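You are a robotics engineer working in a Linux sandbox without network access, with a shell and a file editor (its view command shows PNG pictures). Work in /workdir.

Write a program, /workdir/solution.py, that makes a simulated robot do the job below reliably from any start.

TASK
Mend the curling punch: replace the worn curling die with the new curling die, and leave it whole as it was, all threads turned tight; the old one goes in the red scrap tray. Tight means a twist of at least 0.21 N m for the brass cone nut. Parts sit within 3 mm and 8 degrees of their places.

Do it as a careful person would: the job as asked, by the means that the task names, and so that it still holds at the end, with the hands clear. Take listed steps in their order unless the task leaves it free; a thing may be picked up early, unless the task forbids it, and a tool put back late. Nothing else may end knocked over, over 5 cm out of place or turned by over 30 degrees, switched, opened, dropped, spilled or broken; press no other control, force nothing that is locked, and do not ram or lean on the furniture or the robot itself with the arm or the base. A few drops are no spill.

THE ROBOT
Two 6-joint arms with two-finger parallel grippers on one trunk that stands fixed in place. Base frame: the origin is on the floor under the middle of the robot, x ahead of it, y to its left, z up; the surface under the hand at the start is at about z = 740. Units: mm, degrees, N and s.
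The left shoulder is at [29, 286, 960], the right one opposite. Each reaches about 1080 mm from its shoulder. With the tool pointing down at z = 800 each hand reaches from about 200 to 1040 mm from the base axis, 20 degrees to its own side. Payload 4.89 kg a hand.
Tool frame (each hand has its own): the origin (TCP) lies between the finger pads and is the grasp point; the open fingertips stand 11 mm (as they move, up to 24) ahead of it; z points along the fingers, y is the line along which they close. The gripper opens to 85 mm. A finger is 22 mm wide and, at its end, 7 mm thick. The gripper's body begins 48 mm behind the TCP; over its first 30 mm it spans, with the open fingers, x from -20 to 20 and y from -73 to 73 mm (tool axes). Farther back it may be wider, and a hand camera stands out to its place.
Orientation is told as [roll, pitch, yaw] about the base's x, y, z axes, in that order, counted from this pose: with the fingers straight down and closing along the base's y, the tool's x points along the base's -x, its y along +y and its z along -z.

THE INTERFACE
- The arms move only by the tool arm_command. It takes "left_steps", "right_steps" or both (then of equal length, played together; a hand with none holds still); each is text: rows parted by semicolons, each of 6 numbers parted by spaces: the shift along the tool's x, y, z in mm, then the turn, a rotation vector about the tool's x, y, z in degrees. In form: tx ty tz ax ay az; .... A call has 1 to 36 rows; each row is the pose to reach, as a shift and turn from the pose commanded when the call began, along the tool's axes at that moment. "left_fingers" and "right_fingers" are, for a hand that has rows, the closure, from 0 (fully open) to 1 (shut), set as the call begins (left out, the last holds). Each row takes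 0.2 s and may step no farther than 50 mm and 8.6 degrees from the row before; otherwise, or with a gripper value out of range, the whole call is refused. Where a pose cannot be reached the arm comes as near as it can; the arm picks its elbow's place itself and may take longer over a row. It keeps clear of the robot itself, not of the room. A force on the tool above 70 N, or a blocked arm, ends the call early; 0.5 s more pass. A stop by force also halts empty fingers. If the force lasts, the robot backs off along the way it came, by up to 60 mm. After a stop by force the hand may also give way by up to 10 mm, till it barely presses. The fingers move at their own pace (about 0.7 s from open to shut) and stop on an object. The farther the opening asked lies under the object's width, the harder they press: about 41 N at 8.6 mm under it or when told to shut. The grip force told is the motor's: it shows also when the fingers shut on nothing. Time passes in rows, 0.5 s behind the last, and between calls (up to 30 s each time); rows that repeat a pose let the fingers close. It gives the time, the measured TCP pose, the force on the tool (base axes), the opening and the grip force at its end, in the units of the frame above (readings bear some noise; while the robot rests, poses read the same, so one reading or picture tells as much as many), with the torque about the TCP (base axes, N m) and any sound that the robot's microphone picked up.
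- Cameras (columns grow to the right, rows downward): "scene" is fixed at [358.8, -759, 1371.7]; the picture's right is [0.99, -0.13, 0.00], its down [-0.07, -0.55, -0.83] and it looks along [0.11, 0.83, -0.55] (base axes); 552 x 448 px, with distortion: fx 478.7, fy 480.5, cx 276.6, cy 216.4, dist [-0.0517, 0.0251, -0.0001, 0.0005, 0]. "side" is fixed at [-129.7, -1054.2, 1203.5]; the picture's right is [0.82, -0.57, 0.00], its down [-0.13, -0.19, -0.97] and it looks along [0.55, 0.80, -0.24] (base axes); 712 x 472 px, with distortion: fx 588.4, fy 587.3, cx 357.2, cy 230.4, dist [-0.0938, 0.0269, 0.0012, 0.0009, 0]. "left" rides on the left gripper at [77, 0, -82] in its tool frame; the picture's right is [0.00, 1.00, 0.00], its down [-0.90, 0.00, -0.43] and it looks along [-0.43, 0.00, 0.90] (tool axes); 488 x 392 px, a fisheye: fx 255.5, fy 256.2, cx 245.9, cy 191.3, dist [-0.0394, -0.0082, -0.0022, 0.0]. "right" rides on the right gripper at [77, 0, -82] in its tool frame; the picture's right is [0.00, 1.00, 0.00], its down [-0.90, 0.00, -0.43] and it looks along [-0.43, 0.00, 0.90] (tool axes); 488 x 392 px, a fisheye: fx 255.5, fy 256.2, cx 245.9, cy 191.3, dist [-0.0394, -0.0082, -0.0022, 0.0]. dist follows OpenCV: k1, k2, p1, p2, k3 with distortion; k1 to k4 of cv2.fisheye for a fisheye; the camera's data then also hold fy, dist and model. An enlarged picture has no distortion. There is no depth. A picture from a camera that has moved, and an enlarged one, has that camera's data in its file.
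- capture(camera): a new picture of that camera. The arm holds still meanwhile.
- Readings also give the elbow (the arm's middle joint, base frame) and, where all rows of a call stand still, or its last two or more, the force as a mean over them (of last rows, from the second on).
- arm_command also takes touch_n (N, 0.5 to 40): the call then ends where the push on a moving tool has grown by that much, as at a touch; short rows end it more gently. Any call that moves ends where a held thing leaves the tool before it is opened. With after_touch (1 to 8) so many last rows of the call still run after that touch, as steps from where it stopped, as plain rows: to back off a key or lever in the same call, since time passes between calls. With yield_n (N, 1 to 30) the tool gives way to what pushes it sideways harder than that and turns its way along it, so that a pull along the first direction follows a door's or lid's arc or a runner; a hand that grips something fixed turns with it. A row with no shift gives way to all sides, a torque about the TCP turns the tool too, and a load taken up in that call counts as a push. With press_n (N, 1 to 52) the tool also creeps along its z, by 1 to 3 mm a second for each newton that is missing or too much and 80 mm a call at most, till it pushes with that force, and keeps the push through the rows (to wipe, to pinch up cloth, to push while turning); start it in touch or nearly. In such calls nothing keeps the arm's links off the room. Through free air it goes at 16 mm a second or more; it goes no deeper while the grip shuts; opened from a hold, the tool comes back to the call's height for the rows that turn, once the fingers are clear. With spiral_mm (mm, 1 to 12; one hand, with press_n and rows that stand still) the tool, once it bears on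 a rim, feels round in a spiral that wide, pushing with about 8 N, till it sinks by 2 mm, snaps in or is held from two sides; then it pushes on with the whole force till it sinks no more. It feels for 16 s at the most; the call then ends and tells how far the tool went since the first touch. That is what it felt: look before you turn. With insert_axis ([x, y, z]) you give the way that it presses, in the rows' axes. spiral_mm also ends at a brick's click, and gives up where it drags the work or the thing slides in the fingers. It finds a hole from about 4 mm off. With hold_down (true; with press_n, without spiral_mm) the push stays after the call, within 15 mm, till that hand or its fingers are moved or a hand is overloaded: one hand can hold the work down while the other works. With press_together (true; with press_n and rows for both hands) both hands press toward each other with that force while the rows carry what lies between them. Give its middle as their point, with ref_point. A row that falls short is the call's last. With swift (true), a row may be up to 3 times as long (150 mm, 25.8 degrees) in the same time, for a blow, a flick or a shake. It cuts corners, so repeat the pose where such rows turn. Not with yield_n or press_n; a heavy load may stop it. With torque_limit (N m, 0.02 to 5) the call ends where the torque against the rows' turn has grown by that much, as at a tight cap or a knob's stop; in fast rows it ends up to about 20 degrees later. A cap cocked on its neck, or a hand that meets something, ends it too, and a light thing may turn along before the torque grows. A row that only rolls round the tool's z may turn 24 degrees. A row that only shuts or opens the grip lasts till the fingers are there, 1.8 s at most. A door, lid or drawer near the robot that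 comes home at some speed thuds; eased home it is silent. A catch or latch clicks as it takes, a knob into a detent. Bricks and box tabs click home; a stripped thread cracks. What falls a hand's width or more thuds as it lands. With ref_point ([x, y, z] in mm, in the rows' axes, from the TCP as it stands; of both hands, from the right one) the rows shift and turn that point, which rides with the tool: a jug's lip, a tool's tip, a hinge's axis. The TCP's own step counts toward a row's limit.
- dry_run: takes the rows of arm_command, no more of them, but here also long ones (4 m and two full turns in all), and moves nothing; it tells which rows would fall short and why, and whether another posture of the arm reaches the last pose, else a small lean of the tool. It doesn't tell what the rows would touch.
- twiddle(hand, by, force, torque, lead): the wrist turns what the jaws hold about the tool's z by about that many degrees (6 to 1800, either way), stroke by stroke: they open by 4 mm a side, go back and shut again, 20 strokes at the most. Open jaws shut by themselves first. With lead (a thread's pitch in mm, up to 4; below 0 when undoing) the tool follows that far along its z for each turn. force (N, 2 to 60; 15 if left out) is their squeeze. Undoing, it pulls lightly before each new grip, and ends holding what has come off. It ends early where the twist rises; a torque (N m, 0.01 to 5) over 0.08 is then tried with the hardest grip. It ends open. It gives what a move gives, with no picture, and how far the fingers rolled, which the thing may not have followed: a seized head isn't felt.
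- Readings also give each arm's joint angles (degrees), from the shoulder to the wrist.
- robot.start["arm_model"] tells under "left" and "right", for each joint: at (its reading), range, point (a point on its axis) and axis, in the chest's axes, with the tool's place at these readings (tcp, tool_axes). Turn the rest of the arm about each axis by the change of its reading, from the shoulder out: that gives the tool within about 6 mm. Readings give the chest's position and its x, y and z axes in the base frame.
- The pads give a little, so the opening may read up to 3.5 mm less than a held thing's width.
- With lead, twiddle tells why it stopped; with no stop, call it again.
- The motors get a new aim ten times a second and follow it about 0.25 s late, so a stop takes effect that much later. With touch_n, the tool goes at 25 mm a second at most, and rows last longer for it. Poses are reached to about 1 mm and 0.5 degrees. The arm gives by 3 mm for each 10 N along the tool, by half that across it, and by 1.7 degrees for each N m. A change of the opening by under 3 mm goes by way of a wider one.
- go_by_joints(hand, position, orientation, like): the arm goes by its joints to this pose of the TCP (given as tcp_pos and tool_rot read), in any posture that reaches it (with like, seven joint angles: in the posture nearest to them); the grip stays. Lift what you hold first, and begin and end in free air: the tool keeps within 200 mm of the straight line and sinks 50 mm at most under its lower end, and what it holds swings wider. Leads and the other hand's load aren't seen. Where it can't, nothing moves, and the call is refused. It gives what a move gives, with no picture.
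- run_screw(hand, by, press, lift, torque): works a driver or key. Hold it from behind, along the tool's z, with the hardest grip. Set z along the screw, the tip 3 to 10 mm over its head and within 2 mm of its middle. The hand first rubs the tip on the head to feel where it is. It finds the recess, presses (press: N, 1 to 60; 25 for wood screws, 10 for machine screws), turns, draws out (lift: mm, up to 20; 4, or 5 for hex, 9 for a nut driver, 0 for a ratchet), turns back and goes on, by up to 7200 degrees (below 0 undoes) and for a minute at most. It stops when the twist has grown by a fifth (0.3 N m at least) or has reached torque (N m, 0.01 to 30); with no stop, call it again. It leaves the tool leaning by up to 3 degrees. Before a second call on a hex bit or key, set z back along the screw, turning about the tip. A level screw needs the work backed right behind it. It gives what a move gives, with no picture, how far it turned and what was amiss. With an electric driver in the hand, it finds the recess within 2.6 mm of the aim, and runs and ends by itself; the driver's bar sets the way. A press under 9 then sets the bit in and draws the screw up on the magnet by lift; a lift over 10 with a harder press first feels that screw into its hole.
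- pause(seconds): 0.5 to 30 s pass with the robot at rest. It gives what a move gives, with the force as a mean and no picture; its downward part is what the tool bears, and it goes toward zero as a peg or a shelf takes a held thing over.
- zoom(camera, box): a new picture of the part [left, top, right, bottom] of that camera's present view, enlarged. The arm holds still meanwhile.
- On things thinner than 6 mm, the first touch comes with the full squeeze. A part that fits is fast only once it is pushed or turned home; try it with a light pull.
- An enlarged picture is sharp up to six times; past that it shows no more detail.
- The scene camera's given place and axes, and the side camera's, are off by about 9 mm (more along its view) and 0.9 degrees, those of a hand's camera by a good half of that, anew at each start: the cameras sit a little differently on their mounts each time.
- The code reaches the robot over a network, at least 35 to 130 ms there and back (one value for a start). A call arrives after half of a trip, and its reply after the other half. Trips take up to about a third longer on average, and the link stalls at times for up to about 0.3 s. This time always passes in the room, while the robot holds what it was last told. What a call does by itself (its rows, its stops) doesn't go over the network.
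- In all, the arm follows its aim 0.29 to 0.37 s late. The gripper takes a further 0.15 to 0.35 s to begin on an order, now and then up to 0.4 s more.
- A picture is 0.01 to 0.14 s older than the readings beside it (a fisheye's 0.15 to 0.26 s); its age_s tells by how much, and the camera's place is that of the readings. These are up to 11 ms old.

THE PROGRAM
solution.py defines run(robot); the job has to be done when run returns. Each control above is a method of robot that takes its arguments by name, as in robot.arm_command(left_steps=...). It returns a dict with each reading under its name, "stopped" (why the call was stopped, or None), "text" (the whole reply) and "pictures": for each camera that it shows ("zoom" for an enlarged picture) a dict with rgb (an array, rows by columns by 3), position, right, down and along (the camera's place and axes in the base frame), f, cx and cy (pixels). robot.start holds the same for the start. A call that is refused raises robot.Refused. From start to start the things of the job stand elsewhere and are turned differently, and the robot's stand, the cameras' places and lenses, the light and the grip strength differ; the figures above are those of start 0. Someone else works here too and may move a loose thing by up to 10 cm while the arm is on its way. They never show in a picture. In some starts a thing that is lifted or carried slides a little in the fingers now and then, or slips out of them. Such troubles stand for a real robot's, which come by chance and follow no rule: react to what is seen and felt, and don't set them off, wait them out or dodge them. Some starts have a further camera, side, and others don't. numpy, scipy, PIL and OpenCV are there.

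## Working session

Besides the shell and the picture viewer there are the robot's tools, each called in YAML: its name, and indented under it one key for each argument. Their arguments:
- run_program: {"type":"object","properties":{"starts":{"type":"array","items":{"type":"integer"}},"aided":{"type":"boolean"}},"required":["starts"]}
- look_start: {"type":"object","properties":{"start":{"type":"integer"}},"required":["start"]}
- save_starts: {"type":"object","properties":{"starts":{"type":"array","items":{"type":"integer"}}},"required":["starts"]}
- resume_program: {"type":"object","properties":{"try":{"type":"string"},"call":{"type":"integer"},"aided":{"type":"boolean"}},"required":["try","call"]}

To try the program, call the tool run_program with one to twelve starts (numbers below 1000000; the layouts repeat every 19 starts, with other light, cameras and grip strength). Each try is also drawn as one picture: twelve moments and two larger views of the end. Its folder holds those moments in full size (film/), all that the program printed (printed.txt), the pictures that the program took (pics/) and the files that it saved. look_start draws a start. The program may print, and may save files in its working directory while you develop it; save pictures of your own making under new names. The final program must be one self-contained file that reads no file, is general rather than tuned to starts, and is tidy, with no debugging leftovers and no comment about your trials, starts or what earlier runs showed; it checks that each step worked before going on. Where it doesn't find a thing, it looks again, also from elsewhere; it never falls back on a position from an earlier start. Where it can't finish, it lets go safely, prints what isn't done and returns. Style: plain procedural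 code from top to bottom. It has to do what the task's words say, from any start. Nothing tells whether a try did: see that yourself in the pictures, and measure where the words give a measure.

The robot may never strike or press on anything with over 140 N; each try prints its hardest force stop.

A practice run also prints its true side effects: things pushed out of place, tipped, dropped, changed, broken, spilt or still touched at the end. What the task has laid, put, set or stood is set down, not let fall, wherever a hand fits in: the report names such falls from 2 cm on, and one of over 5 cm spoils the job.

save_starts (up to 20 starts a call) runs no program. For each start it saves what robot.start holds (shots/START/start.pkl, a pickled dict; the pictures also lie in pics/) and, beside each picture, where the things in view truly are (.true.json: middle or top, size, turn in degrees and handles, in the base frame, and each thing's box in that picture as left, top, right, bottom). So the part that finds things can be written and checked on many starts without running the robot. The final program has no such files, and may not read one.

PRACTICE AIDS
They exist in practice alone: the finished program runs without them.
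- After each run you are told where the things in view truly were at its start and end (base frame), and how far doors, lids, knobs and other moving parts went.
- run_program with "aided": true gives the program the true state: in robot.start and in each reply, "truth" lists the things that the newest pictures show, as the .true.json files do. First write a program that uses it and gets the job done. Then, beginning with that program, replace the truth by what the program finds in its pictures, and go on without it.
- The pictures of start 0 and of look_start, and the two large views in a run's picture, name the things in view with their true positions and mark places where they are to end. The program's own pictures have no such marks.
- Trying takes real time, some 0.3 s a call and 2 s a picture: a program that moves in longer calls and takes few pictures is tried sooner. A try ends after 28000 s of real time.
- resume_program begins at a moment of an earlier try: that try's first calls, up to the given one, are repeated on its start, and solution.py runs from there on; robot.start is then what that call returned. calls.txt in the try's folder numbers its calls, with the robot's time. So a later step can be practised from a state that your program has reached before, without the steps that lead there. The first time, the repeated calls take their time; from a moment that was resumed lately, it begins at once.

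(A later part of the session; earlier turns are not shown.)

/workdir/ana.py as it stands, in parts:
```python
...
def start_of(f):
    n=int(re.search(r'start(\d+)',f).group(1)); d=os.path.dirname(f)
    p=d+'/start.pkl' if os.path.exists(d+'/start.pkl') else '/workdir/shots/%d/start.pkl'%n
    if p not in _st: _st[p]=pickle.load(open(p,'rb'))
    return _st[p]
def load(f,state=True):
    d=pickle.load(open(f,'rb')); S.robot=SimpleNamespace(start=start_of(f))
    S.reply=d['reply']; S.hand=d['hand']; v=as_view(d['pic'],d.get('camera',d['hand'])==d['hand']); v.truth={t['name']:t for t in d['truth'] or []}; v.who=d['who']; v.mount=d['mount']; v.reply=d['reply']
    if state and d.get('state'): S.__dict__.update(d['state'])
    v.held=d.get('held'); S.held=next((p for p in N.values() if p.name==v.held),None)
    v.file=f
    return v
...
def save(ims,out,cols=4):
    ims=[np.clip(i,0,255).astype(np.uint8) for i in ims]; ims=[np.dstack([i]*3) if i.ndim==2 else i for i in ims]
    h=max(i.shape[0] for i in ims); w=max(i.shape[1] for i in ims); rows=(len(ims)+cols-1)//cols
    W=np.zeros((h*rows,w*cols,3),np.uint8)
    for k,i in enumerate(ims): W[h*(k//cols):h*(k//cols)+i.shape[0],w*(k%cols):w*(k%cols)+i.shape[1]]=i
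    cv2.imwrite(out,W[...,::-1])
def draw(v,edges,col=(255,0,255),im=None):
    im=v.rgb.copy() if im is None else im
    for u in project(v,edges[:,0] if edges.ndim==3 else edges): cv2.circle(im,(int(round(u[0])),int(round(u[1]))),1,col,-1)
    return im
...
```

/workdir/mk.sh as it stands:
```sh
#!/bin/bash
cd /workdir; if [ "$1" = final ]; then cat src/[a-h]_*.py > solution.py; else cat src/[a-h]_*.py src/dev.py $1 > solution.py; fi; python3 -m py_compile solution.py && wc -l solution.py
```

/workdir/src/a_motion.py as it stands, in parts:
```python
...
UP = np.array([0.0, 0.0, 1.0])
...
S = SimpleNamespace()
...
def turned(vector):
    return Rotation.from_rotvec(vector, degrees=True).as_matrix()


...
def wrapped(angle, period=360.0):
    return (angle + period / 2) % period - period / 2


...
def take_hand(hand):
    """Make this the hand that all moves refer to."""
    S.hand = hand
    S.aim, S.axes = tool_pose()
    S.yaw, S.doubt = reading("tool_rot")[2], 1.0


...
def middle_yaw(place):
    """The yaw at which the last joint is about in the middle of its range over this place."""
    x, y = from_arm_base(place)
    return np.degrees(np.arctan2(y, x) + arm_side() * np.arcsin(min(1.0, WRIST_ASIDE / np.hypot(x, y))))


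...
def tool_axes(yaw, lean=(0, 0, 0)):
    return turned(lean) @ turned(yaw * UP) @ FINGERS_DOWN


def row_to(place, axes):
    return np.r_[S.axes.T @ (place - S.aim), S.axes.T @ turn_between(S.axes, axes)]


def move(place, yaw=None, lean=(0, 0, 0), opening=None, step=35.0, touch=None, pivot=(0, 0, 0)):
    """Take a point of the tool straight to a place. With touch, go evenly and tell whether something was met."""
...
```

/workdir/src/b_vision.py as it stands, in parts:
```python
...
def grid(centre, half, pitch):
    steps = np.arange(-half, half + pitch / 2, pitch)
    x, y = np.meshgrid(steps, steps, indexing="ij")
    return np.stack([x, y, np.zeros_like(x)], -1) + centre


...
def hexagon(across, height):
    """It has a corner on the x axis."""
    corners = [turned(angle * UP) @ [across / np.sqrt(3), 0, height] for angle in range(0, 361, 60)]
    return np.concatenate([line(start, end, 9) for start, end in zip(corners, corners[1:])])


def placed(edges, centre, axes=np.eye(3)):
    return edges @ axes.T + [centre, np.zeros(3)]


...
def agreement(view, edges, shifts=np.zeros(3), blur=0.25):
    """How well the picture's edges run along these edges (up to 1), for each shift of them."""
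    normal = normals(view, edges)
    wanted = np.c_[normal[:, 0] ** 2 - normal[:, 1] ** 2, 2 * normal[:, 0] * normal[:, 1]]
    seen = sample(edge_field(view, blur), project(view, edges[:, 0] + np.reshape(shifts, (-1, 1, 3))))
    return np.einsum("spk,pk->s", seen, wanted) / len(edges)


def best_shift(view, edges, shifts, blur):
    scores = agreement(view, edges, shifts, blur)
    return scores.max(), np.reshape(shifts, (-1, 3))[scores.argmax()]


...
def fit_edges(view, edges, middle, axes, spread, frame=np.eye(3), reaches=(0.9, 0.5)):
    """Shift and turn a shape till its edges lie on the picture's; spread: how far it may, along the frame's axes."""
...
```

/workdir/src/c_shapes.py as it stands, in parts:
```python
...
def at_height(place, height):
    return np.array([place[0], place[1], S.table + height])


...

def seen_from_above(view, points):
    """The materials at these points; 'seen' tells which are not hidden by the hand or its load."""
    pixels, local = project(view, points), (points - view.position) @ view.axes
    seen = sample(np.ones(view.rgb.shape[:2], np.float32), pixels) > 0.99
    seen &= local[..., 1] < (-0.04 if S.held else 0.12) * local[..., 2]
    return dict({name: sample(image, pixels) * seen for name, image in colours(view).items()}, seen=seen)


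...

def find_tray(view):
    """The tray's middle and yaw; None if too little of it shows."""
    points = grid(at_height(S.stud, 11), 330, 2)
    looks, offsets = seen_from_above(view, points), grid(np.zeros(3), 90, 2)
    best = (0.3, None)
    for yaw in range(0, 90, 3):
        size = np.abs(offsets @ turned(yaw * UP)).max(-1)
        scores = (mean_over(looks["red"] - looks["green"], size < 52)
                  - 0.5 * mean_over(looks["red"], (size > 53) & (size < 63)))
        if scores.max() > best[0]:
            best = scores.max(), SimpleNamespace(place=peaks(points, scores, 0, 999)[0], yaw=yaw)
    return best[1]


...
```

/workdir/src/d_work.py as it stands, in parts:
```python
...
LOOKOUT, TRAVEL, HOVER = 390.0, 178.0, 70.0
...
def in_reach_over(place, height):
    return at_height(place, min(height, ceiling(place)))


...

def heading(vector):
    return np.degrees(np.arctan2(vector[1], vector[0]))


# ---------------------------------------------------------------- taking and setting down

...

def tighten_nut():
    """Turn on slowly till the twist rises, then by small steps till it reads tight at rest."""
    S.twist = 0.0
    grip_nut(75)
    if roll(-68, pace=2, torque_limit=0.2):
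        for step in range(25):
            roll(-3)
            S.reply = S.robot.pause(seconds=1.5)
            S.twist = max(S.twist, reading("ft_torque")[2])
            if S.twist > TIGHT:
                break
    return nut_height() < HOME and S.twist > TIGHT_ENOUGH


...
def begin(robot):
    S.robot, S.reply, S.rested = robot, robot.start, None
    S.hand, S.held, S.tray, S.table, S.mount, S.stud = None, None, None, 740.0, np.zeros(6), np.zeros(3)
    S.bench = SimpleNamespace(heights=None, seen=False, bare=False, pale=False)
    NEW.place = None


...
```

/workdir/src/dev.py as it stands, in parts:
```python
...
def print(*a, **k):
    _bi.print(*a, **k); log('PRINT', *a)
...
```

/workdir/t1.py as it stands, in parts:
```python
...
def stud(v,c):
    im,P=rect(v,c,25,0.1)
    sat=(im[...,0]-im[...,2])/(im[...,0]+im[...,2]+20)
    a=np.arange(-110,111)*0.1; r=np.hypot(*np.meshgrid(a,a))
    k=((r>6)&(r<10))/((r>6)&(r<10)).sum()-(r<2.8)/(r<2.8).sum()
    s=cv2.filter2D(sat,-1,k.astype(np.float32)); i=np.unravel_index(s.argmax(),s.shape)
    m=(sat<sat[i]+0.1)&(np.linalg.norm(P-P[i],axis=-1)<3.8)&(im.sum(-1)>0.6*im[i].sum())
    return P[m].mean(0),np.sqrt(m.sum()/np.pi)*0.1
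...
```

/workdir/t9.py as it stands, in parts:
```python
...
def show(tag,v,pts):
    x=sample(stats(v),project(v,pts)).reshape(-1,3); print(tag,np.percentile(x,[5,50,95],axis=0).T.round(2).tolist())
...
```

View /workdir/pics/m.png

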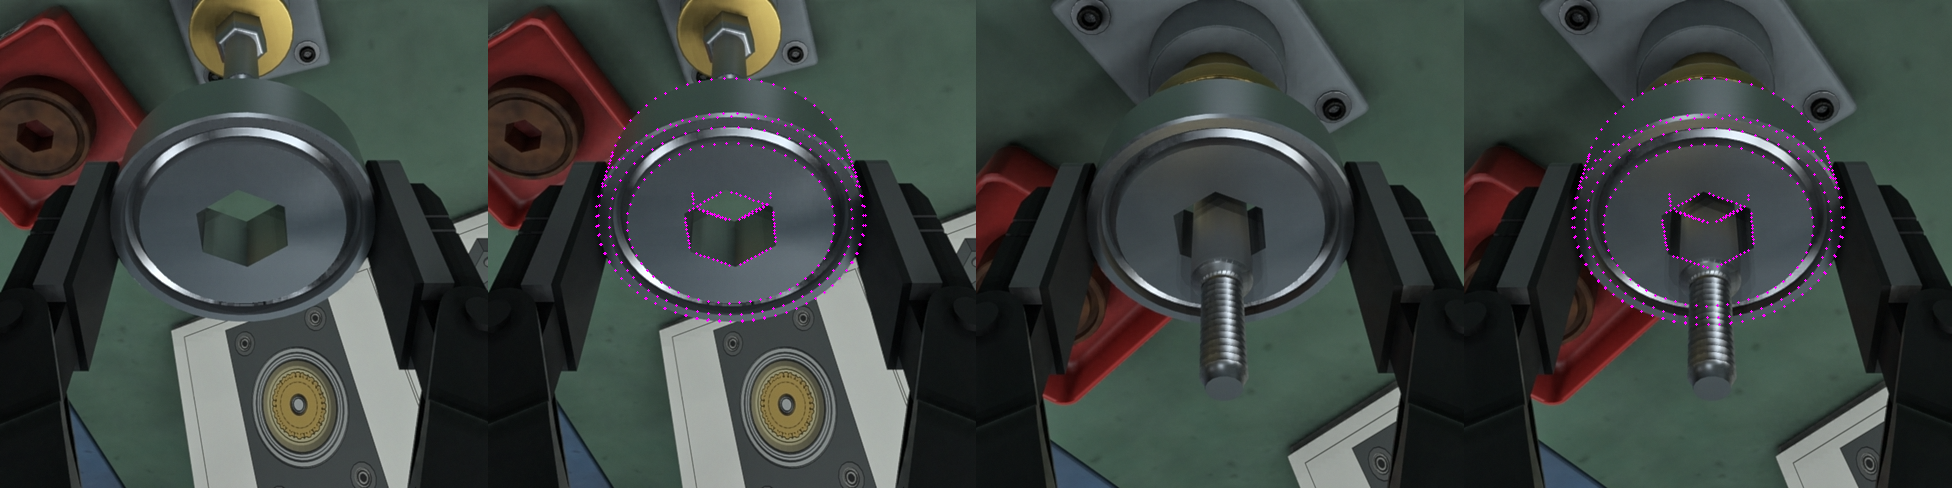

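```bash
cd /workdir && cat > t19.py <<'EOF'
from ana import *
ims=[]
for f in sys.argv[1:]:
    v=load('runs/'+f+'.pkl'); v.scale=v.focal[0]/np.linalg.norm(at_height(S.stud,70)-v.position); foot=at_height(S.stud,0)
    edges = np.concatenate([hexagon(18, 62), hexagon(18, 75.5)])
    sc=np.array([agreement(v,placed(edges,foot,turned(s*UP)),blur=0.4)[0] for s in range(0,60,3)]); print(sc, S.stud)
    ims+=[v.rgb,draw(v,placed(edges,foot,turned(3*sc.argmax()*UP)))]
save(ims,'pics/m.png',4)
EOF
grep "zoom.*measure_seat" runs/018_start38/log.txt | cut -c1-30; python3 t19.py 018_start31/v175 018_start38/v$(grep "zoom.*measure_seat" runs/018_start38/log.txt | cut -c2-4); grep -E "bring<put_on_spindle.*TOUCH" runs/018_start31/log.txt | cut -c1-140 | sed -n '1~5p'; grep "^#195" runs/018_start31/log.txt | cut -c150-420;  sed -n 143,160p runs/018_start31/log.txt | cut -c1-200
```

```text
#164 zoom close_view<measure_s
[0.39 0.39 0.38 0.4  0.38 0.35 0.33 0.3  0.31 0.3  0.32 0.31 0.32 0.31 0.31 0.32 0.33 0.34 0.37 0.38] [485.08 -89.9  868.4 ]
[0.41 0.43 0.39 0.36 0.35 0.33 0.33 0.31 0.31 0.3  0.3  0.32 0.33 0.34 0.36 0.35 0.38 0.39 0.4  0.41] [484.96 -89.83 868.7 ]
#194 move<bring<put_on_spindle<carry t=347.1 p=[485.4, -89.9, 835.6] r=[-0.2, 0.0, -34.8] F=[0.3, -0.7, -2.9] T=[0.02, 0.02, 0.0] w=57.4 g=4
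#210 move<bring<put_on_spindle<carry t=382.9 p=[484.9, -90.3, 835.8] r=[1.0, -0.4, -36.0] F=[0.7, -0.1, -2.5] T=[-0.05, 0.01, -0.01] w=57.4 
#253 move<bring<put_on_spindle<carry t=466.9 p=[484.7, -89.8, 835.1] r=[0.3, -0.1, 24.7] F=[-0.2, 0.2, -2.2] T=[0.0, 0.0, 0.02] w=57.5 g=44.
#269 move<bring<put_on_spindle<carry t=502.6 p=[484.7, -90.5, 835.1] r=[0.8, -0.8, 24.6] F=[-0.2, 1.2, -1.8] T=[0.04, 0.0, -0.02] w=57.5 g=4
#312 move<bring<put_on_spindle<carry t=585.7 p=[485.0, -89.8, 835.8] r=[0.1, 0.3, 25.0] F=[0.1, 0.3, -1.8] T=[-0.01, -0.01, -0.01] w=57.7 g=
#328 move<bring<put_on_spindle<carry t=622.1 p=[484.5, -90.4, 835.6] r=[0.7, -0.8, 23.6] F=[-0.2, 0.3, -2.5] T=[0.01, -0.02, 0.02] w=57.7 g=
#370 move<bring<put_on_spindle<carry t=704.9 p=[485.1, -89.8, 834.9] r=[0.2, -0.3, 22.8] F=[1.1, -0.3, -3.1] T=[0.0, 0.03, 0.02] w=57.7 g=43
#386 move<bring<put_on_spindle<carry t=740.2 p=[484.4, -89.9, 834.8] r=[-0.3, -1.3, 21.3] F=[0.4, 0.3, -3.0] T=[-0.02, -0.05, -0.05] w=57.7 
#429 move<bring<put_on_spindle<carry t=821.9 p=[484.6, -89.9, 835.0] r=[0.2, -0.2, 23.3] F=[1.1, 0.1, -2.3] T=[0.0, -0.01, -0.02] w=57.7 g=4
#445 move<bring<put_on_spindle<carry t=855.6 p=[484.4, -90.3, 835.1] r=[0.5, -0.7, 21.8] F=[1.7, -0.7, -3.7] T=[0.0, -0.02, 0.0] w=57.7 g=44
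#488 move<bring<put_on_spindle<carry t=938.2 p=[484.3, -90.0, 835.0] r=[0.1, -0.1, 22.9] F=[0.1, -0.3, -2.3] T=[-0.01, -0.01, -0.03] w=57.7 
#504 move<bring<put_on_spindle<carry t=974.0 p=[484.0, -90.6, 834.8] r=[0.9, -1.1, 22.6] F=[-0.2, 0.5, -2.8] T=[0.06, 0.03, -0.02] w=57.7 g=
#547 move<bring<put_on_spindle<carry t=1056.9 p=[485.4, -90.0, 840.9] r=[0.1, 0.0, 22.8] F=[0.4, 0.1, -2.2] T=[-0.03, -0.02, -0.01] w=57.5 g
#563 move<bring<put_on_spindle<carry t=1093.1 p=[484.3, -90.4, 840.7] r=[0.3, -0.9, 21.9] F=[-0.3, 0.9, -1.9] T=[0.03, -0.01, -0.02] w=57.5 
 right tool went since the first touch: [-0.2, -0.2, 0.0] stopped in row 2 (right hand): it sank and bears again, or is held from two sides
#139 move<travel<take<pick t=245.2 p=[485.3, -90.3, 917.5] r=[0.0, -0.1, 0.1] F=[0.8, 0.2, 0.5] T=[0.04, 0.03, 0.0] w=75.6 g=0.1 
#141 zoom close_view<look_at<take<pick new c 408 -23 748 y-43 t0 | nylon 437 102 757 y-95 t0 | brass 496 46 749 y155 t0 | worn  485 -90 810 y-90 t0 | red s 528 -214 751 y-76 t0
   >> fit_resting worn die middle=[485.24, -89.91, 809.9] axes=[0.0, 0.0, 1.0] match=1.11 
#142 move<take<pick<carry t=248.5 p=[485.3, -90.3, 917.5] r=[0.0, -0.1, 0.1] F=[0.8, -0.1, 0.3] T=[0.01, 0.02, 0.01] w=75.6 g=0.0 
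#143 move<take<pick<carry t=253.0 p=[485.2, -89.7, 823.7] r=[0.0, -0.1, 0.1] F=[0.1, -0.1, -0.2] T=[0.0, -0.01, 0.0] w=75.6 g=0.1 
#144 set_opening<grip<take<pick t=255.1 p=[485.2, -89.7, 823.9] r=[-0.2, -0.1, 0.0] F=[0.1, 0.1, -0.1] T=[-0.06, -0.03, -0.03] w=57.7 g=44.5 
#145 move<lift<take<pick t=257.8 p=[485.5, -89.9, 869.9] r=[0.1, -0.1, 0.0] F=[-1.0, -0.1, 0.0] T=[-0.16, 0.02, -0.01] w=11.9 g=44.4 stopped in row 11 (right hand): the held thing left the tool
   >> PRINT Trying again: the worn die slipped out of the fingers.
#147 set_opening<back_off<carry<scrap_worn_die t=261.7 p=[485.5, -89.9, 869.9] r=[0.1, 0.0, 0.0] F=[0.0, -0.3, -0.1] T=[-0.02, 0.0, 0.0] w=75.8 g=0.2 
#148 move<lift<back_off<carry t=264.5 p=[485.2, -89.7, 915.8] r=[0.1, 0.0, 0.0] F=[0.5, 0.5, -0.7] T=[0.02, 0.0, -0.03] w=75.8 g=0.1 
#149 move<travel<take<pick t=265.8 p=[485.2, -89.8, 915.8] r=[0.1, 0.0, 0.0] F=[-0.7, -1.0, -0.3] T=[0.01, -0.01, 0.01] w=75.8 g=0.0 
#151 zoom close_view<look_at<take<pick new c 408 -23 748 y-43 t0 | nylon 437 102 757 y-95 t0 | brass 496 46 749 y155 t0 | worn  485 -90 810 y-90 t0 | red s 528 -214 751 y-76 t0
   >> fit_resting worn die middle=[485.28, -90.13, 809.9] axes=[0.0, 0.0, 1.0] match=1.11 
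#152 move<take<pick<carry t=269.0 p=[485.2, -89.8, 915.8] r=[0.1, 0.0, 0.0] F=[0.4, -0.7, 0.4] T=[-0.02, 0.0, -0.01] w=75.8 g=0.1 
#153 move<take<pick<carry t=273.6 p=[484.7, -90.5, 823.8] r=[0.1, 0.0, 0.0] F=[0.1, 0.4, -0.1] T=[-0.03, 0.0, 0.01] w=75.8 g=0.1 
#154 set_opening<grip<take<pick t=275.7 p=[484.6, -90.4, 824.1] r=[0.3, 0.0, 0.0] F=[-0.2, -1.0, -0.9] T=[0.04, 0.02, 0.04] w=57.9 g=44.5 
#155 move<lift<take<pick t=280.2 p=[484.7, -90.5, 917.3] r=[0.2, 0.0, 0.0] F=[0.2, 0.3, -2.9] T=[-0.04, 0.02, 0.05] w=57.9 g=43.9 
   >> clear_yaw [-30.00, 10.95] 
```

View /workdir/pics/m.png

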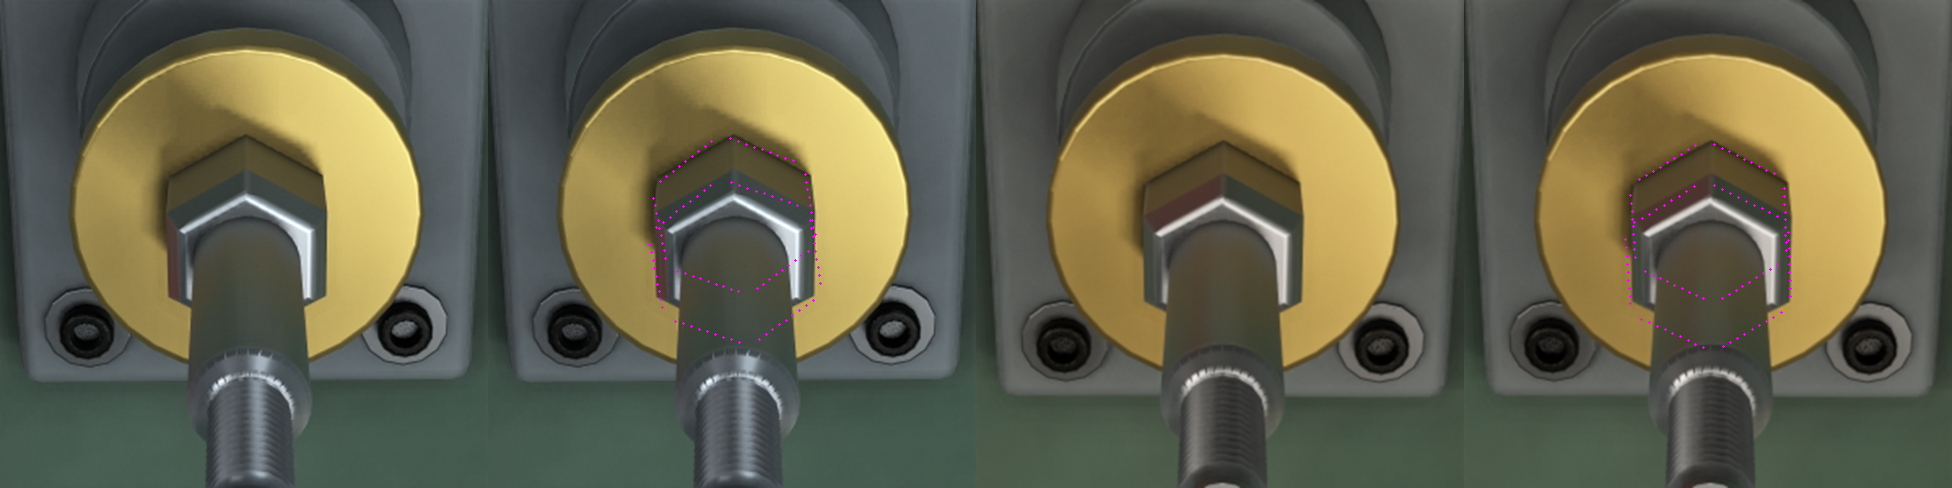

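```bash
cd /workdir && cat > t20.py <<'EOF'
from ana import *
vs=[]
for f in sorted(glob.glob('runs/01[78]_*/v*.pkl')):
    d=pickle.load(open(f,'rb'))
    if 'measure_seat' not in d['who']: continue
    v=load(f); v.stud=S.stud.copy(); v.table=S.table; v.m=S.mount.copy(); v.scale=v.focal[0]/np.linalg.norm(at_height(S.stud,70)-v.position)
    w=[t for t in start_of(f)['truth'] if t['name'].startswith('worn')][0]; v.spin=(w['yaw']+30)%60; vs.append(v)
def near(v,e,foot):
    # edges whose outward normal faces the camera
    out=np.c_[e[:,1,1],-e[:,1,0]]; to=(v.position-foot)[:2]; return e[out@to/np.linalg.norm(to)>0.1]
if __name__=='__main__':
    A=np.arange(12,20.1,0.5); H=np.arange(60,80,0.25); M=np.zeros((len(A),len(H)))
    for v in vs:
        S.mount=v.m; S.table=v.table; foot=at_height(v.stud,0)
        for i,a in enumerate(A):
            e=placed(hexagon(a,0),foot,turned(v.spin*UP))
            M[i]+=agreement(v,e,np.outer(H,UP),blur=0.15)/len(vs)
    pk=np.argwhere((M==ndimage.maximum_filter(M,(3,5)))&(M>0.3))
    for i,j in pk: print(A[i],H[j],round(M[i,j],2))
    print([ (v.file[5:16],v.spin) for v in vs])
    save([v.rgb[90:350,120:380] for v in vs],'pics/m.png',6)
EOF
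python3 t20.py
```

```text
12.0 74.25 0.51
12.0 78.0 0.47
14.0 74.75 0.56
14.0 76.75 0.56
15.0 68.5 0.33
15.0 76.25 0.59
16.0 70.0 0.36
17.0 78.0 0.48
18.0 73.0 0.61
18.5 64.5 0.48
19.0 60.0 0.37
19.0 63.5 0.49
[('017_start0/', 0.0), ('017_start19', 0.0), ('017_start21', 0.0), ('017_start23', 15.0), ('018_start31', 0.0), ('018_start32', 0.0), ('018_start33', 0.0), ('018_start34', 0.0), ('018_start35', 0.0), ('018_start36', 0.0), ('018_start37', 0.0), ('018_start38', 0.0)]
```

View /workdir/pics/m.png

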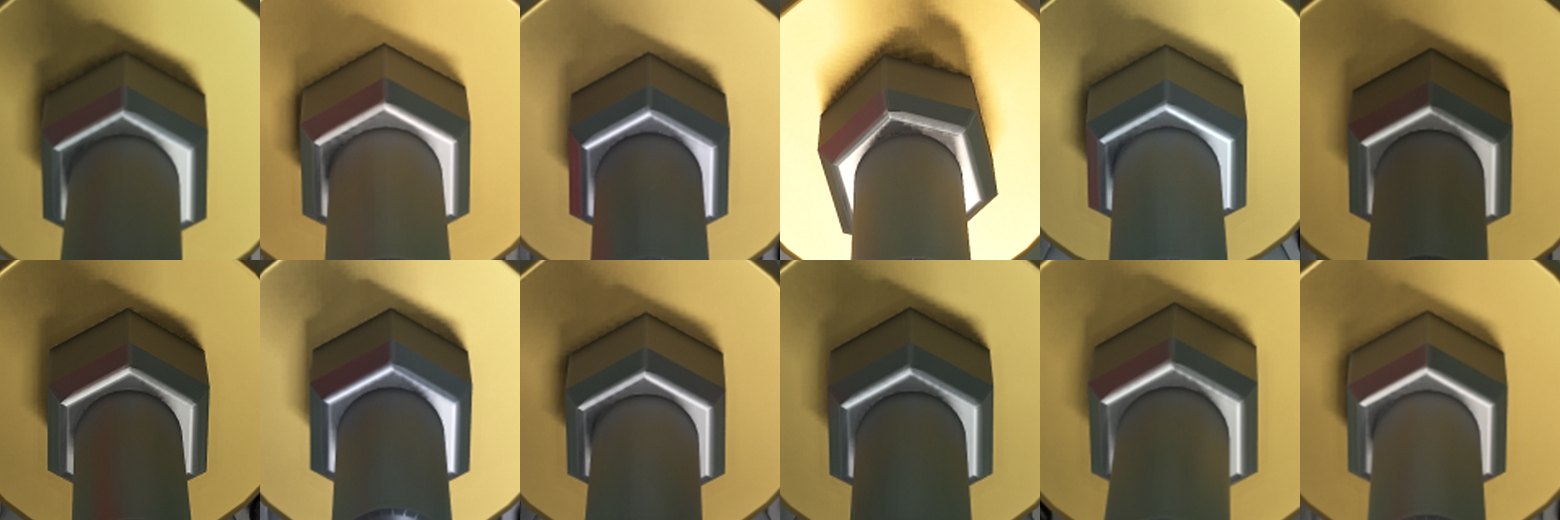

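```bash
cd /workdir && python3 - <<'EOF'
p='/workdir/src/c_shapes.py'; s=open(p).read()
a='''def find_tray(view):'''
s=s.replace(a,'''def find_seat(view):
    """The turn of the bare hexagon that carries the die; None if it does not show."""
    foot, shifts = at_height(S.stud, 0), grid(np.zeros(3), 0.8, 0.2)
    edges, tries = np.concatenate([hexagon(18, 62), hexagon(18, 73), hexagon(15, 76.5)]), []
    for spin in range(0, 60, 2):
        axes = turned(spin * UP)
        near = edges[edges[:, 0, :2] @ ((view.position - foot) @ axes)[:2] > 0]
        tries.append((*best_shift(view, placed(near, foot, axes), shifts, 0.25), near, axes))
    match, shift, near, axes = max(tries, key=lambda t: t[0])
    if match < 0.55:
        return None
    return heading(fit_edges(view, near, foot + shift, axes, [0.5, 0.5, 0.5, 0.01, 0.01, 2])[1][:, 0])


'''+a)
s=s.replace('''def seen_from_above''','''def heading(vector):
    return np.degrees(np.arctan2(vector[1], vector[0]))


def seen_from_above''')
open(p,'w').write(s)
p='/workdir/src/d_work.py'; s=open(p).read()
s=s.replace('''def heading(vector):
    return np.degrees(np.arctan2(vector[1], vector[0]))


''','')
open(p,'w').write(s)
EOF
cat > t21.py <<'EOF'
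from t20 import *
for v in vs:
    S.mount=v.m; S.table=v.table; S.stud=v.stud
    foot, shifts = at_height(S.stud, 0), grid(np.zeros(3), 0.8, 0.2)
    edges=np.concatenate([hexagon(18, 62), hexagon(18, 73), hexagon(15, 76.5)]); sc=[]
    for spin in range(0,60,5):
        axes=turned((spin+v.spin)*UP); near = edges[edges[:, 0, :2] @ ((view:=v).position - foot @ np.eye(3)).dot(axes)[:2] > 0]
        sc.append(best_shift(v, placed(near, foot, axes), shifts, 0.25)[0])
    print(v.file[5:16], 'err %.1f'%wrapped(find_seat(v)-v.spin,60), np.array(sc))
EOF
python3 t21.py
```

```text
017_start0/ err -0.1 [0.81 0.76 0.66 0.57 0.47 0.4  0.36 0.36 0.37 0.47 0.62 0.74]
017_start19 err 0.4 [0.86 0.79 0.66 0.56 0.46 0.38 0.33 0.34 0.39 0.5  0.62 0.78]
017_start21 err 0.1 [0.92 0.86 0.71 0.6  0.49 0.42 0.39 0.39 0.41 0.5  0.66 0.83]
017_start23 err 0.5 [0.86 0.78 0.63 0.48 0.38 0.36 0.37 0.42 0.52 0.58 0.66 0.8 ]
018_start31 err -0.1 [0.89 0.83 0.69 0.61 0.49 0.41 0.37 0.38 0.41 0.51 0.64 0.8 ]
018_start32 err -0.5 [0.88 0.79 0.66 0.54 0.44 0.38 0.33 0.33 0.4  0.49 0.63 0.79]
018_start33 err 0.7 [0.84 0.78 0.66 0.57 0.48 0.4  0.38 0.36 0.36 0.44 0.61 0.75]
018_start34 err -0.3 [0.88 0.83 0.68 0.56 0.47 0.4  0.37 0.35 0.41 0.5  0.62 0.79]
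018_start35 err 0.0 [0.89 0.81 0.69 0.58 0.47 0.41 0.36 0.38 0.43 0.52 0.65 0.8 ]
018_start36 err -0.1 [0.88 0.81 0.68 0.57 0.46 0.4  0.35 0.35 0.42 0.5  0.63 0.79]
018_start37 err -0.1 [0.84 0.78 0.64 0.51 0.42 0.35 0.33 0.34 0.39 0.47 0.63 0.78]
018_start38 err -0.2 [0.89 0.81 0.69 0.57 0.47 0.4  0.37 0.39 0.45 0.52 0.65 0.81]
```

```bash
cd /workdir && cat > src/x_reach.py <<'EOF'

import re as _re
def _run(robot):
    begin(robot); take_hand('right'); move(in_reach_over(S.aim, LOOKOUT)); move(at_height([450, -520], LOOKOUT), 0)
    take_hand('left'); move(in_reach_over(S.aim, LOOKOUT)); move(at_height([420, 150], 260), 0, opening=76)
    out = {}
    for x in (180, 210, 240, 270, 300, 330, 360):
        for y in (-200, -100, 0, 100, 200, 270, 340, 410, 480):
            mid = middle_yaw([x, y]); res = ''
            for t in range(-150, 151, 30):
                poses = [(at_height([x, y], 178), tool_axes(u)) for u in np.linspace(0, mid + t, 4)[1:]] + [(at_height([x, y], 22), tool_axes(mid + t))]
                rows = "; ".join(" ".join("%.3f" % v for v in row_to(*pose)) for pose in poses)
                txt = S.robot._r.dry_run(left_steps=rows)['text']
                res += '.' if 'every row is in reach' in txt else 'B' if 'body' in txt else 'J' if 'joint' in txt else 'x'
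                out[x, y, t] = txt
            _bi.print(x, y, 'mid %4d' % mid, res, file=S.robot.f, flush=True)
    _pk.dump(out, open('reach.pkl', 'wb'))
    print(S.robot.start['arm_model']['left']['point'])
EOF
./mk.sh src/x_reach.py
```

```text
1361 solution.py
```

run_program:
  starts: [34]
  aided: true

```text
start 34: the program ran to its end; ended at 46 s after 697 calls; force stops 0; side effects: none; picture: runs/019_start34/film.png
truly, at the start (base frame, mm): new curling die middle [316.0, 135.0, 748.0], turned 111.0 degrees; nylon pilot cone middle [385.0, 60.0, 835.0], turned -90.0 degrees; brass cone nut middle [385.0, 60.0, 861.0], turned -90.0 degrees; worn curling die middle [385.0, 60.0, 810.0], turned -90.0 degrees; red scrap tray top [297.0, -56.0, 744.0], turned -70.0 degrees; brass ejector middle [595.0, 445.0, 774.0], turned -90.0 degrees; curling punch leaflet middle [643.0, 102.0, 873.0], turned -88.0 degrees; brass ejector middle [537.0, 445.0, 774.0], turned -90.0 degrees; brass ejector middle [653.0, 445.0, 774.0], turned -90.0 degrees; brass ejector middle [479.0, 445.0, 774.0], turned -90.0 degrees; brass ejector middle [711.0, 445.0, 774.0], turned -90.0 degrees; nylon cup mould middle [592.0, 528.0, 764.0], turned -90.0 degrees; blue clamp bell middle [695.0, 524.0, 765.0], turned -90.0 degrees; five-cup stack middle [600.0, -330.0, 773.0], turned -140.0 degrees; nylon cup mould middle [495.0, 528.0, 764.0], turned -90.0 degrees; five-cup stack middle [705.0, -320.0, 773.0], turned -90.0 degrees
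truly, at the end (base frame, mm): new curling die middle [316.0, 135.0, 748.0], turned 111.0 degrees; nylon pilot cone middle [385.0, 60.0, 835.0], turned -90.0 degrees; brass cone nut middle [385.0, 60.0, 861.0], turned -90.0 degrees; worn curling die middle [385.0, 60.0, 810.0], turned -90.0 degrees; red scrap tray top [297.0, -56.0, 744.0], turned -70.0 degrees; curling punch leaflet middle [643.0, 102.0, 873.0], turned -88.0 degrees; red scrap tray middle [297.0, -56.0, 751.0], turned -70.0 degrees; brass ejector middle [479.0, 445.0, 774.0], turned -90.0 degrees; five-cup stack middle [570.0, -425.0, 773.0], turned -70.0 degrees; brass ejector middle [537.0, 445.0, 774.0], turned -90.0 degrees; brass ejector middle [595.0, 445.0, 774.0], turned -90.0 degrees; five-cup stack middle [600.0, -330.0, 773.0], turned -140.0 degrees; five-cup stack middle [675.0, -415.0, 773.0], turned -15.0 degrees; brass ejector middle [653.0, 445.0, 774.0], turned -90.0 degrees
[[60.0, 420.0, 0.0], [95.2, 286.6, 0.0], [95.2, 286.6, 0.0], [81.9, 418.5, 424.5], [460.5, 518.3, 404.8], [492.8, 395.5, 404.8], [589.6, 421.0, 304.8]]
robot time 9.6 real 333
```

```bash
cd /workdir && d=$(ls -d runs/019_*); grep mid $d/log.txt | awk '{if($1!=p){printf "\nx=%s ",$1;p=$1} printf "%s:%s ",$2,$NF}'; echo; python3 - <<'EOF'
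import pickle,glob,collections,re
o=pickle.load(open(glob.glob('/workdir/runs/019_*/reach.pkl')[0],'rb'))
for k in [(270,340,-120),(240,270,0),(180,100,0),(300,340,-120)]: print(k,o[k][:400])
EOF
```

```text
x=180 -200:xxxxxxxxxxx -100:JJBBBBB.BBB 0:JBBBBBB.BBB 100:JBBBBBBBBBB 200:JBBBBBBBBBB 270:BBBBBBBBBBB 340:BBBBBBBBBBB 410:BBBBBBBBBBB 480:BBBBBBBBBBB 
x=210 -200:xxxxxxxxxxx -100:JJ.BBB...BB 0:J.BBBB..BBB 100:J.BBBB..BBB 200:BBBBBBBBBBB 270:BBBBBBBBBBB 340:BBBBBBBBBBB 410:BBBBBBBBBBB 480:BBBBBBBBBBB 
x=240 -200:xxxxxxx.xxx -100:J.......... 0:J.......... 100:J.......... 200:........... 270:BBBBBBBBBBB 340:BBBBBBBBBBB 410:BBBBBBBBBBB 480:BBBBBBBBBBB 
x=270 -200:xx......xxx -100:J.......... 0:J.......... 100:J.......... 200:........... 270:BBBBBBBBBBB 340:BBBBBBBBBBB 410:BBBBBBBBBBB 480:BBBBBBBBBBJ 
x=300 -200:J.......... -100:J.......... 0:J.......... 100:J.......... 200:........... 270:........... 340:BBBBBBBBBBB 410:BBBBBBBBBBB 480:BBBBBBBBBBJ 
x=330 -200:J.......... -100:J.......... 0:J.......... 100:J.......... 200:........... 270:........... 340:........... 410:BBBBBBBBBBB 480:..........J 
x=360 -200:J.......... -100:J.......... 0:J.......... 100:J.......... 200:........... 270:........... 340:........... 410:........... 480:..........J 
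(270, 340, -120) left hand would fall short: row 4 (row 4: the arm would meet the robot's body; short by 88.0 mm and 0.0 degrees; another posture of the arm reaches the last pose)
(240, 270, 0) left hand would fall short: row 4 (row 4: the arm would meet the robot's body; short by 79.0 mm and 0.0 degrees; no clear posture reaches the last pose from here; it does with the tool turned by [-15.0, 2.0, 0.0] degrees about the base axes)
(180, 100, 0) left hand would fall short: row 4 (row 4: the arm would meet the robot's body; short by 54.0 mm and 0.0 degrees; no clear posture reaches the last pose from here)
(300, 340, -120) left hand would fall short: row 4 (row 4: the arm would meet the robot's body; short by 57.0 mm and 0.0 degrees; no clear posture reaches the last pose from here; it does with the tool turned by [5.0, 14.0, 0.0] degrees about the base axes)
```

```bash
cd /workdir && python3 - <<'EOF'
import pickle,glob,json,numpy as np
for n in range(19):
    T={}
    for f in glob.glob(f'shots/{n}/**/*.true.json',recursive=True):
        j=json.load(open(f)); j=j if isinstance(j,list) else j.get('things',j)
        for t in j:
            if 'centre' in t: T[t['name']]=np.array(t['centre'][:2])
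    p,d,t=T['worn curling die'],T.get('new curling die'),T.get('red scrap tray')
    L,R=np.array([60,420]),np.array([60,-420]); f=lambda a,b:int(np.linalg.norm(a-b)) if a is not None else -1
    print(n,'punch',p,'die',d,'tray',t,'| L',f(p,L),f(d,L),f(t,L),'| R',f(p,R),f(d,R),f(t,R),'left' if p[1]>-30 else 'right')
EOF
grep -l xx /dev/null; python3 - <<'EOF'
import pickle,glob,collections,re
o=pickle.load(open(glob.glob('/workdir/runs/019_*/reach.pkl')[0],'rb'))
for k in [(240,-200,0),(270,-200,120),(300,0,-150)]: print(k,o[k][:300])
EOF
```

```text
0 punch [485. -90.] die [467. 134.] tray None | L 663 497 -1 | R 538 687 -1 right
1 punch [385. -90.] die [413.  49.] tray None | L 604 512 -1 | R 463 587 -1 right
2 punch [385.  60.] die [313. 177.] tray [418. -40.] | L 485 350 582 | R 579 648 522 left
3 punch [435. -40.] die [432.  70.] tray [ 438. -169.] | L 593 510 699 | R 533 615 453 right
4 punch [668. -18.] die [872.  95.] tray [ 626. -151.] | L 749 874 803 | R 728 961 626 left
5 punch [435. 110.] die [532. 269.] tray [468. -25.] | L 486 495 603 | R 649 835 567 left
6 punch [385. 110.] die [459. 305.] tray [351.   2.] | L 449 415 509 | R 621 827 512 left
7 punch [385.  10.] die [331. 179.] tray None | L 523 362 -1 | R 539 657 -1 left
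8 punch [435.  60.] die [415. 214.] tray None | L 519 410 -1 | R 609 726 -1 left
9 punch [535.  60.] die [631.  40.] tray [512. 166.] | L 596 685 518 | R 675 733 740 left
10 punch [385. -90.] die [352.  67.] tray None | L 604 458 -1 | R 463 567 -1 right
11 punch [485. 110.] die [527. 197.] tray [502. -11.] | L 526 517 617 | R 679 773 602 left
12 punch [485. -90.] die [408. -23.] tray None | L 663 563 -1 | R 538 527 -1 right
13 punch [385.  10.] die [261.  23.] tray None | L 523 444 -1 | R 539 486 -1 left
14 punch [535. 110.] die [407. 174.] tray [445.  37.] | L 567 425 543 | R 711 687 597 left
15 punch [385.  60.] die [316. 135.] tray None | L 485 383 -1 | R 579 611 -1 left
16 punch [385. -40.] die [277. -16.] tray None | L 563 487 -1 | R 500 458 -1 right
17 punch [435.  10.] die [461. 149.] tray [ 414. -121.] | L 555 483 646 | R 570 696 463 left
18 punch [385.  10.] die [385. 159.] tray None | L 523 416 -1 | R 539 663 -1 left
(240, -200, 0) left hand would fall short: row 2, 3, 4 (row 2: the arm would meet the other arm; short by 2.0 mm and 20.0 degrees; another posture of the arm reaches the last pose)
(270, -200, 120) left hand would fall short: row 1, 2, 3, 4 (row 1: the arm would meet the other arm; short by 7.0 mm and 0.0 degrees; another posture of the arm reaches the last pose)
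(300, 0, -150) left hand would fall short: row 3, 4 (row 3: joint 6 at its end (1 is at the shoulder); short by 1.0 mm and 33.0 degrees; another posture of the arm reaches the last pose)
```

```bash
cd /workdir && for s in 35 37; do grep -E "tighten_nut" runs/018_start$s/log.txt | grep -v zoom | sed -n 3,44p | sed -E 's/<[a-z_<]*//; s/p=\[[^]]*\]//; s/g=.*//' | paste - - | awk '{print}' | sed -E 's/#[0-9]+ //g; s/ t=[0-9.]+//g; s/r=\[[^,]*, [^,]*, /yaw[/g; s/tighten_nut/pause/; s/ +/ /g' | cut -c1-190; echo; done | head -46
```

```text
set_opening yaw[119.6] F=[-0.5, -0.5, 0.3] T=[-0.03, -0.01, 0.01] w=41.5 	roll yaw[110.4] F=[-0.8, -1.8, -0.3] T=[-0.01, 0.01, -0.03] w=41.5 
move yaw[110.5] F=[0.3, 0.8, 0.2] T=[0.01, 0.01, 0.0] w=41.5 	set_opening yaw[110.5] F=[0.6, 0.1, 0.5] T=[-0.02, 0.06, -0.03] w=31.0 
roll yaw[98.0] F=[0.0, -0.2, 0.0] T=[0.05, 0.04, -0.22] w=31.0 	roll yaw[95.9] F=[0.9, 0.6, 0.4] T=[-0.01, 0.02, 0.11] w=31.0 
pause yaw[95.7] F=[-0.5, -0.6, 0.1] T=[-0.12, -0.26, 0.1] w=31.0 	roll yaw[92.8] F=[-0.1, 0.6, -0.7] T=[-0.08, -0.28, 0.24] w=31.0 
pause yaw[92.6] F=[-0.7, -0.7, 1.3] T=[0.09, -0.08, 0.05] w=31.0 	roll yaw[90.0] F=[-2.5, -0.7, 2.9] T=[-0.03, -0.06, 0.29] w=31.0 
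pause yaw[89.7] F=[-1.0, -0.7, -0.5] T=[0.08, -0.17, 0.1] w=31.0 	roll yaw[87.0] F=[0.2, -0.5, 0.5] T=[-0.12, -0.21, 0.32] w=31.0 
pause yaw[86.6] F=[-1.1, -1.1, 1.4] T=[0.08, 0.37, 0.08] w=31.0 	roll yaw[84.1] F=[-3.5, 0.8, 0.5] T=[0.04, 0.01, 0.31] w=31.0 
pause yaw[83.7] F=[-3.5, 1.2, 0.3] T=[-0.05, -0.13, 0.14] w=31.0 	roll yaw[81.2] F=[-3.1, 0.9, 0.0] T=[0.07, 0.21, 0.31] w=31.0 
pause yaw[80.9] F=[-3.5, 1.3, 0.1] T=[-0.06, -0.1, 0.16] w=31.0 	roll yaw[78.2] F=[-5.5, -0.9, 1.5] T=[0.06, 0.19, 0.32] w=31.0 
pause yaw[77.8] F=[-4.7, -1.1, 0.0] T=[-0.01, 0.14, 0.1] w=31.0 	roll yaw[75.2] F=[-2.6, 2.3, -0.1] T=[0.02, 0.03, 0.24] w=31.0 
pause yaw[74.9] F=[-1.0, 1.4, 0.7] T=[0.0, -0.05, 0.09] w=31.0 	roll yaw[71.8] F=[-3.6, 0.5, -0.2] T=[0.03, 0.1, 0.21] w=31.0 
pause yaw[71.5] F=[-4.5, 0.2, -0.4] T=[0.09, 0.19, 0.12] w=31.0 	roll yaw[68.7] F=[-4.8, -0.2, -0.2] T=[0.01, 0.1, 0.15] w=31.0 
pause yaw[68.3] F=[-2.9, 0.4, 0.3] T=[0.02, 0.14, -0.13] w=31.0 	roll yaw[66.0] F=[-2.7, 2.0, -0.6] T=[0.01, -0.06, 0.24] w=30.4 
pause yaw[65.6] F=[-2.1, 3.2, -0.3] T=[-0.11, -0.15, 0.03] w=30.4 	roll yaw[63.2] F=[-3.9, 0.4, 0.5] T=[0.01, 0.04, 0.34] w=30.4 
pause yaw[62.7] F=[-3.2, 1.0, 0.6] T=[0.01, 0.16, -0.05] w=30.4 	roll yaw[60.4] F=[-3.8, 2.2, 0.0] T=[0.08, 0.08, 0.3] w=30.4 
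pause yaw[59.9] F=[-2.8, 1.4, -0.1] T=[-0.18, -0.16, 0.19] w=30.4 	roll yaw[57.1] F=[-2.5, 2.5, 0.8] T=[0.25, 0.3, 0.3] w=30.4 
pause yaw[56.6] F=[-3.2, 2.3, 0.5] T=[0.06, -0.01, 0.27] w=30.4 	roll yaw[54.4] F=[-3.8, 0.5, -0.1] T=[0.02, 0.03, 0.39] w=30.4 
pause yaw[53.9] F=[-4.1, 1.4, -0.3] T=[0.27, 0.24, 0.13] w=30.4 	roll yaw[51.3] F=[-6.1, 3.9, 0.7] T=[-0.04, 0.04, 0.42] w=30.4 
pause yaw[50.8] F=[-5.2, 3.8, 0.1] T=[-0.24, -0.01, 0.13] w=30.4 	roll yaw[48.6] F=[-3.5, 0.9, -0.5] T=[0.25, 0.25, 0.46] w=30.8 
pause yaw[48.1] F=[-4.4, 1.2, 0.9] T=[0.1, 0.03, 0.31] w=30.8 	roll yaw[45.2] F=[-5.1, 4.0, 0.0] T=[-0.05, 0.09, 0.42] w=30.8 
pause yaw[44.8] F=[-4.9, 4.6, 0.5] T=[-0.25, -0.16, 0.23] w=30.8 	roll yaw[42.0] F=[-5.8, 4.8, -0.8] T=[0.06, 0.08, 0.37] w=30.8 

roll yaw[38.5] F=[-0.1, -0.3, -0.5] T=[-0.03, -0.01, -0.02] w=41.6 	move yaw[38.5] F=[-0.4, 0.4, -0.1] T=[0.01, 0.0, 0.02] w=41.6 
set_opening yaw[38.6] F=[0.5, -0.5, -0.3] T=[0.02, -0.01, 0.0] w=30.4 	roll yaw[30.6] F=[0.9, -0.1, -0.2] T=[-0.02, 0.07, -0.13] w=30.4 
roll yaw[28.5] F=[1.9, -2.1, 1.1] T=[0.08, -0.07, 0.11] w=30.4 	pause yaw[28.3] F=[1.1, -1.0, 0.5] T=[0.09, 0.13, 0.08] w=30.4 
roll yaw[25.5] F=[-1.4, 1.0, 2.2] T=[-0.03, 0.08, 0.19] w=30.4 	pause yaw[25.2] F=[-1.2, 0.8, 2.4] T=[0.02, 0.05, 0.05] w=30.4 
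roll yaw[22.6] F=[-1.1, 1.3, 1.9] T=[-0.07, -0.12, 0.21] w=30.4 	pause yaw[22.3] F=[1.4, -1.0, -0.6] T=[0.05, 0.06, 0.08] w=30.4 
roll yaw[19.6] F=[1.7, -0.1, -0.7] T=[0.17, 0.08, 0.25] w=30.4 	pause yaw[19.3] F=[-1.7, 1.3, 2.5] T=[-0.09, -0.06, 0.11] w=30.4 
roll yaw[16.7] F=[-0.3, 1.1, 0.3] T=[-0.09, -0.12, 0.29] w=30.4 	pause yaw[16.3] F=[1.7, -5.2, -0.5] T=[-0.02, -0.12, 0.13] w=30.4 
roll yaw[13.8] F=[-0.5, -0.5, -0.1] T=[-0.17, -0.07, 0.4] w=30.4 	pause yaw[13.3] F=[-1.2, -0.5, 0.4] T=[-0.12, -0.11, 0.11] w=30.4 
roll yaw[10.8] F=[0.5, -2.0, 1.9] T=[-0.03, 0.07, 0.43] w=30.4 	pause yaw[10.3] F=[0.5, -1.7, 2.9] T=[-0.14, 0.1, 0.29] w=30.4 
roll yaw[7.8] F=[1.5, -3.9, 0.8] T=[-0.2, -0.03, 0.41] w=30.4 	pause yaw[7.4] F=[2.7, -6.2, -0.1] T=[0.23, -0.08, 0.05] w=30.4 
roll yaw[4.8] F=[2.5, -5.1, -0.3] T=[0.0, 0.0, 0.46] w=30.4 	pause yaw[4.2] F=[2.4, -6.2, 0.2] T=[0.24, -0.08, 0.07] w=30.4 
roll yaw[1.9] F=[0.0, -0.6, 2.3] T=[-0.05, 0.02, 0.5] w=30.7 	pause yaw[1.4] F=[0.7, -1.9, 0.7] T=[0.02, -0.1, 0.0] w=30.7 
roll yaw[-1.1] F=[4.2, -3.2, -0.2] T=[0.01, -0.04, 0.42] w=30.7 	pause yaw[-1.7] F=[4.4, -3.0, 0.9] T=[0.27, -0.16, 0.09] w=30.7 
roll yaw[-3.9] F=[0.4, -1.6, 0.1] T=[0.0, 0.03, 0.51] w=30.7 	pause yaw[-4.5] F=[1.2, -3.1, 0.0] T=[-0.3, 0.04, 0.27] w=30.7 
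roll yaw[-7.4] F=[1.4, -4.0, 0.4] T=[-0.16, -0.01, 0.38] w=30.7 	pause yaw[-7.9] F=[0.3, -2.7, 1.6] T=[-0.1, 0.08, 0.28] w=30.7 
roll yaw[-10.3] F=[0.6, -4.9, 1.8] T=[-0.19, 0.01, 0.27] w=30.7 	pause yaw[-10.7] F=[0.5, -4.2, 0.0] T=[-0.11, -0.1, -0.03] w=30.7 
roll yaw[-13.2] F=[-0.6, -6.2, -0.8] T=[-0.22, 0.03, 0.3] w=30.7 	pause yaw[-13.8] F=[2.3, -4.9, 0.0] T=[0.22, -0.17, 0.02] w=30.7 
roll yaw[-16.3] F=[0.3, -4.8, -0.8] T=[0.15, -0.03, 0.24] w=30.7 	pause yaw[-16.8] F=[0.5, -5.0, 0.3] T=[-0.1, -0.1, -0.03] w=30.7 
roll yaw[-19.7] F=[-0.1, -5.3, 0.4] T=[0.17, -0.05, 0.16] w=30.7 	pause yaw[-20.0] F=[-0.5, -6.9, -0.1] T=[0.08, -0.15, -0.18] w=30.7 
roll yaw[-22.6] F=[-1.6, -5.8, -0.8] T=[0.06, 0.0, 0.27] w=30.3 	pause yaw[-23.0] F=[-0.1, -7.0, 1.5] T=[0.16, -0.2, -0.05] w=30.3 
roll yaw[-25.3] F=[2.1, -5.4, 0.4] T=[0.03, -0.01, 0.36] w=30.3 	pause yaw[-25.8] F=[1.0, -3.1, 0.5] T=[0.16, -0.19, 0.14] w=30.3 
```

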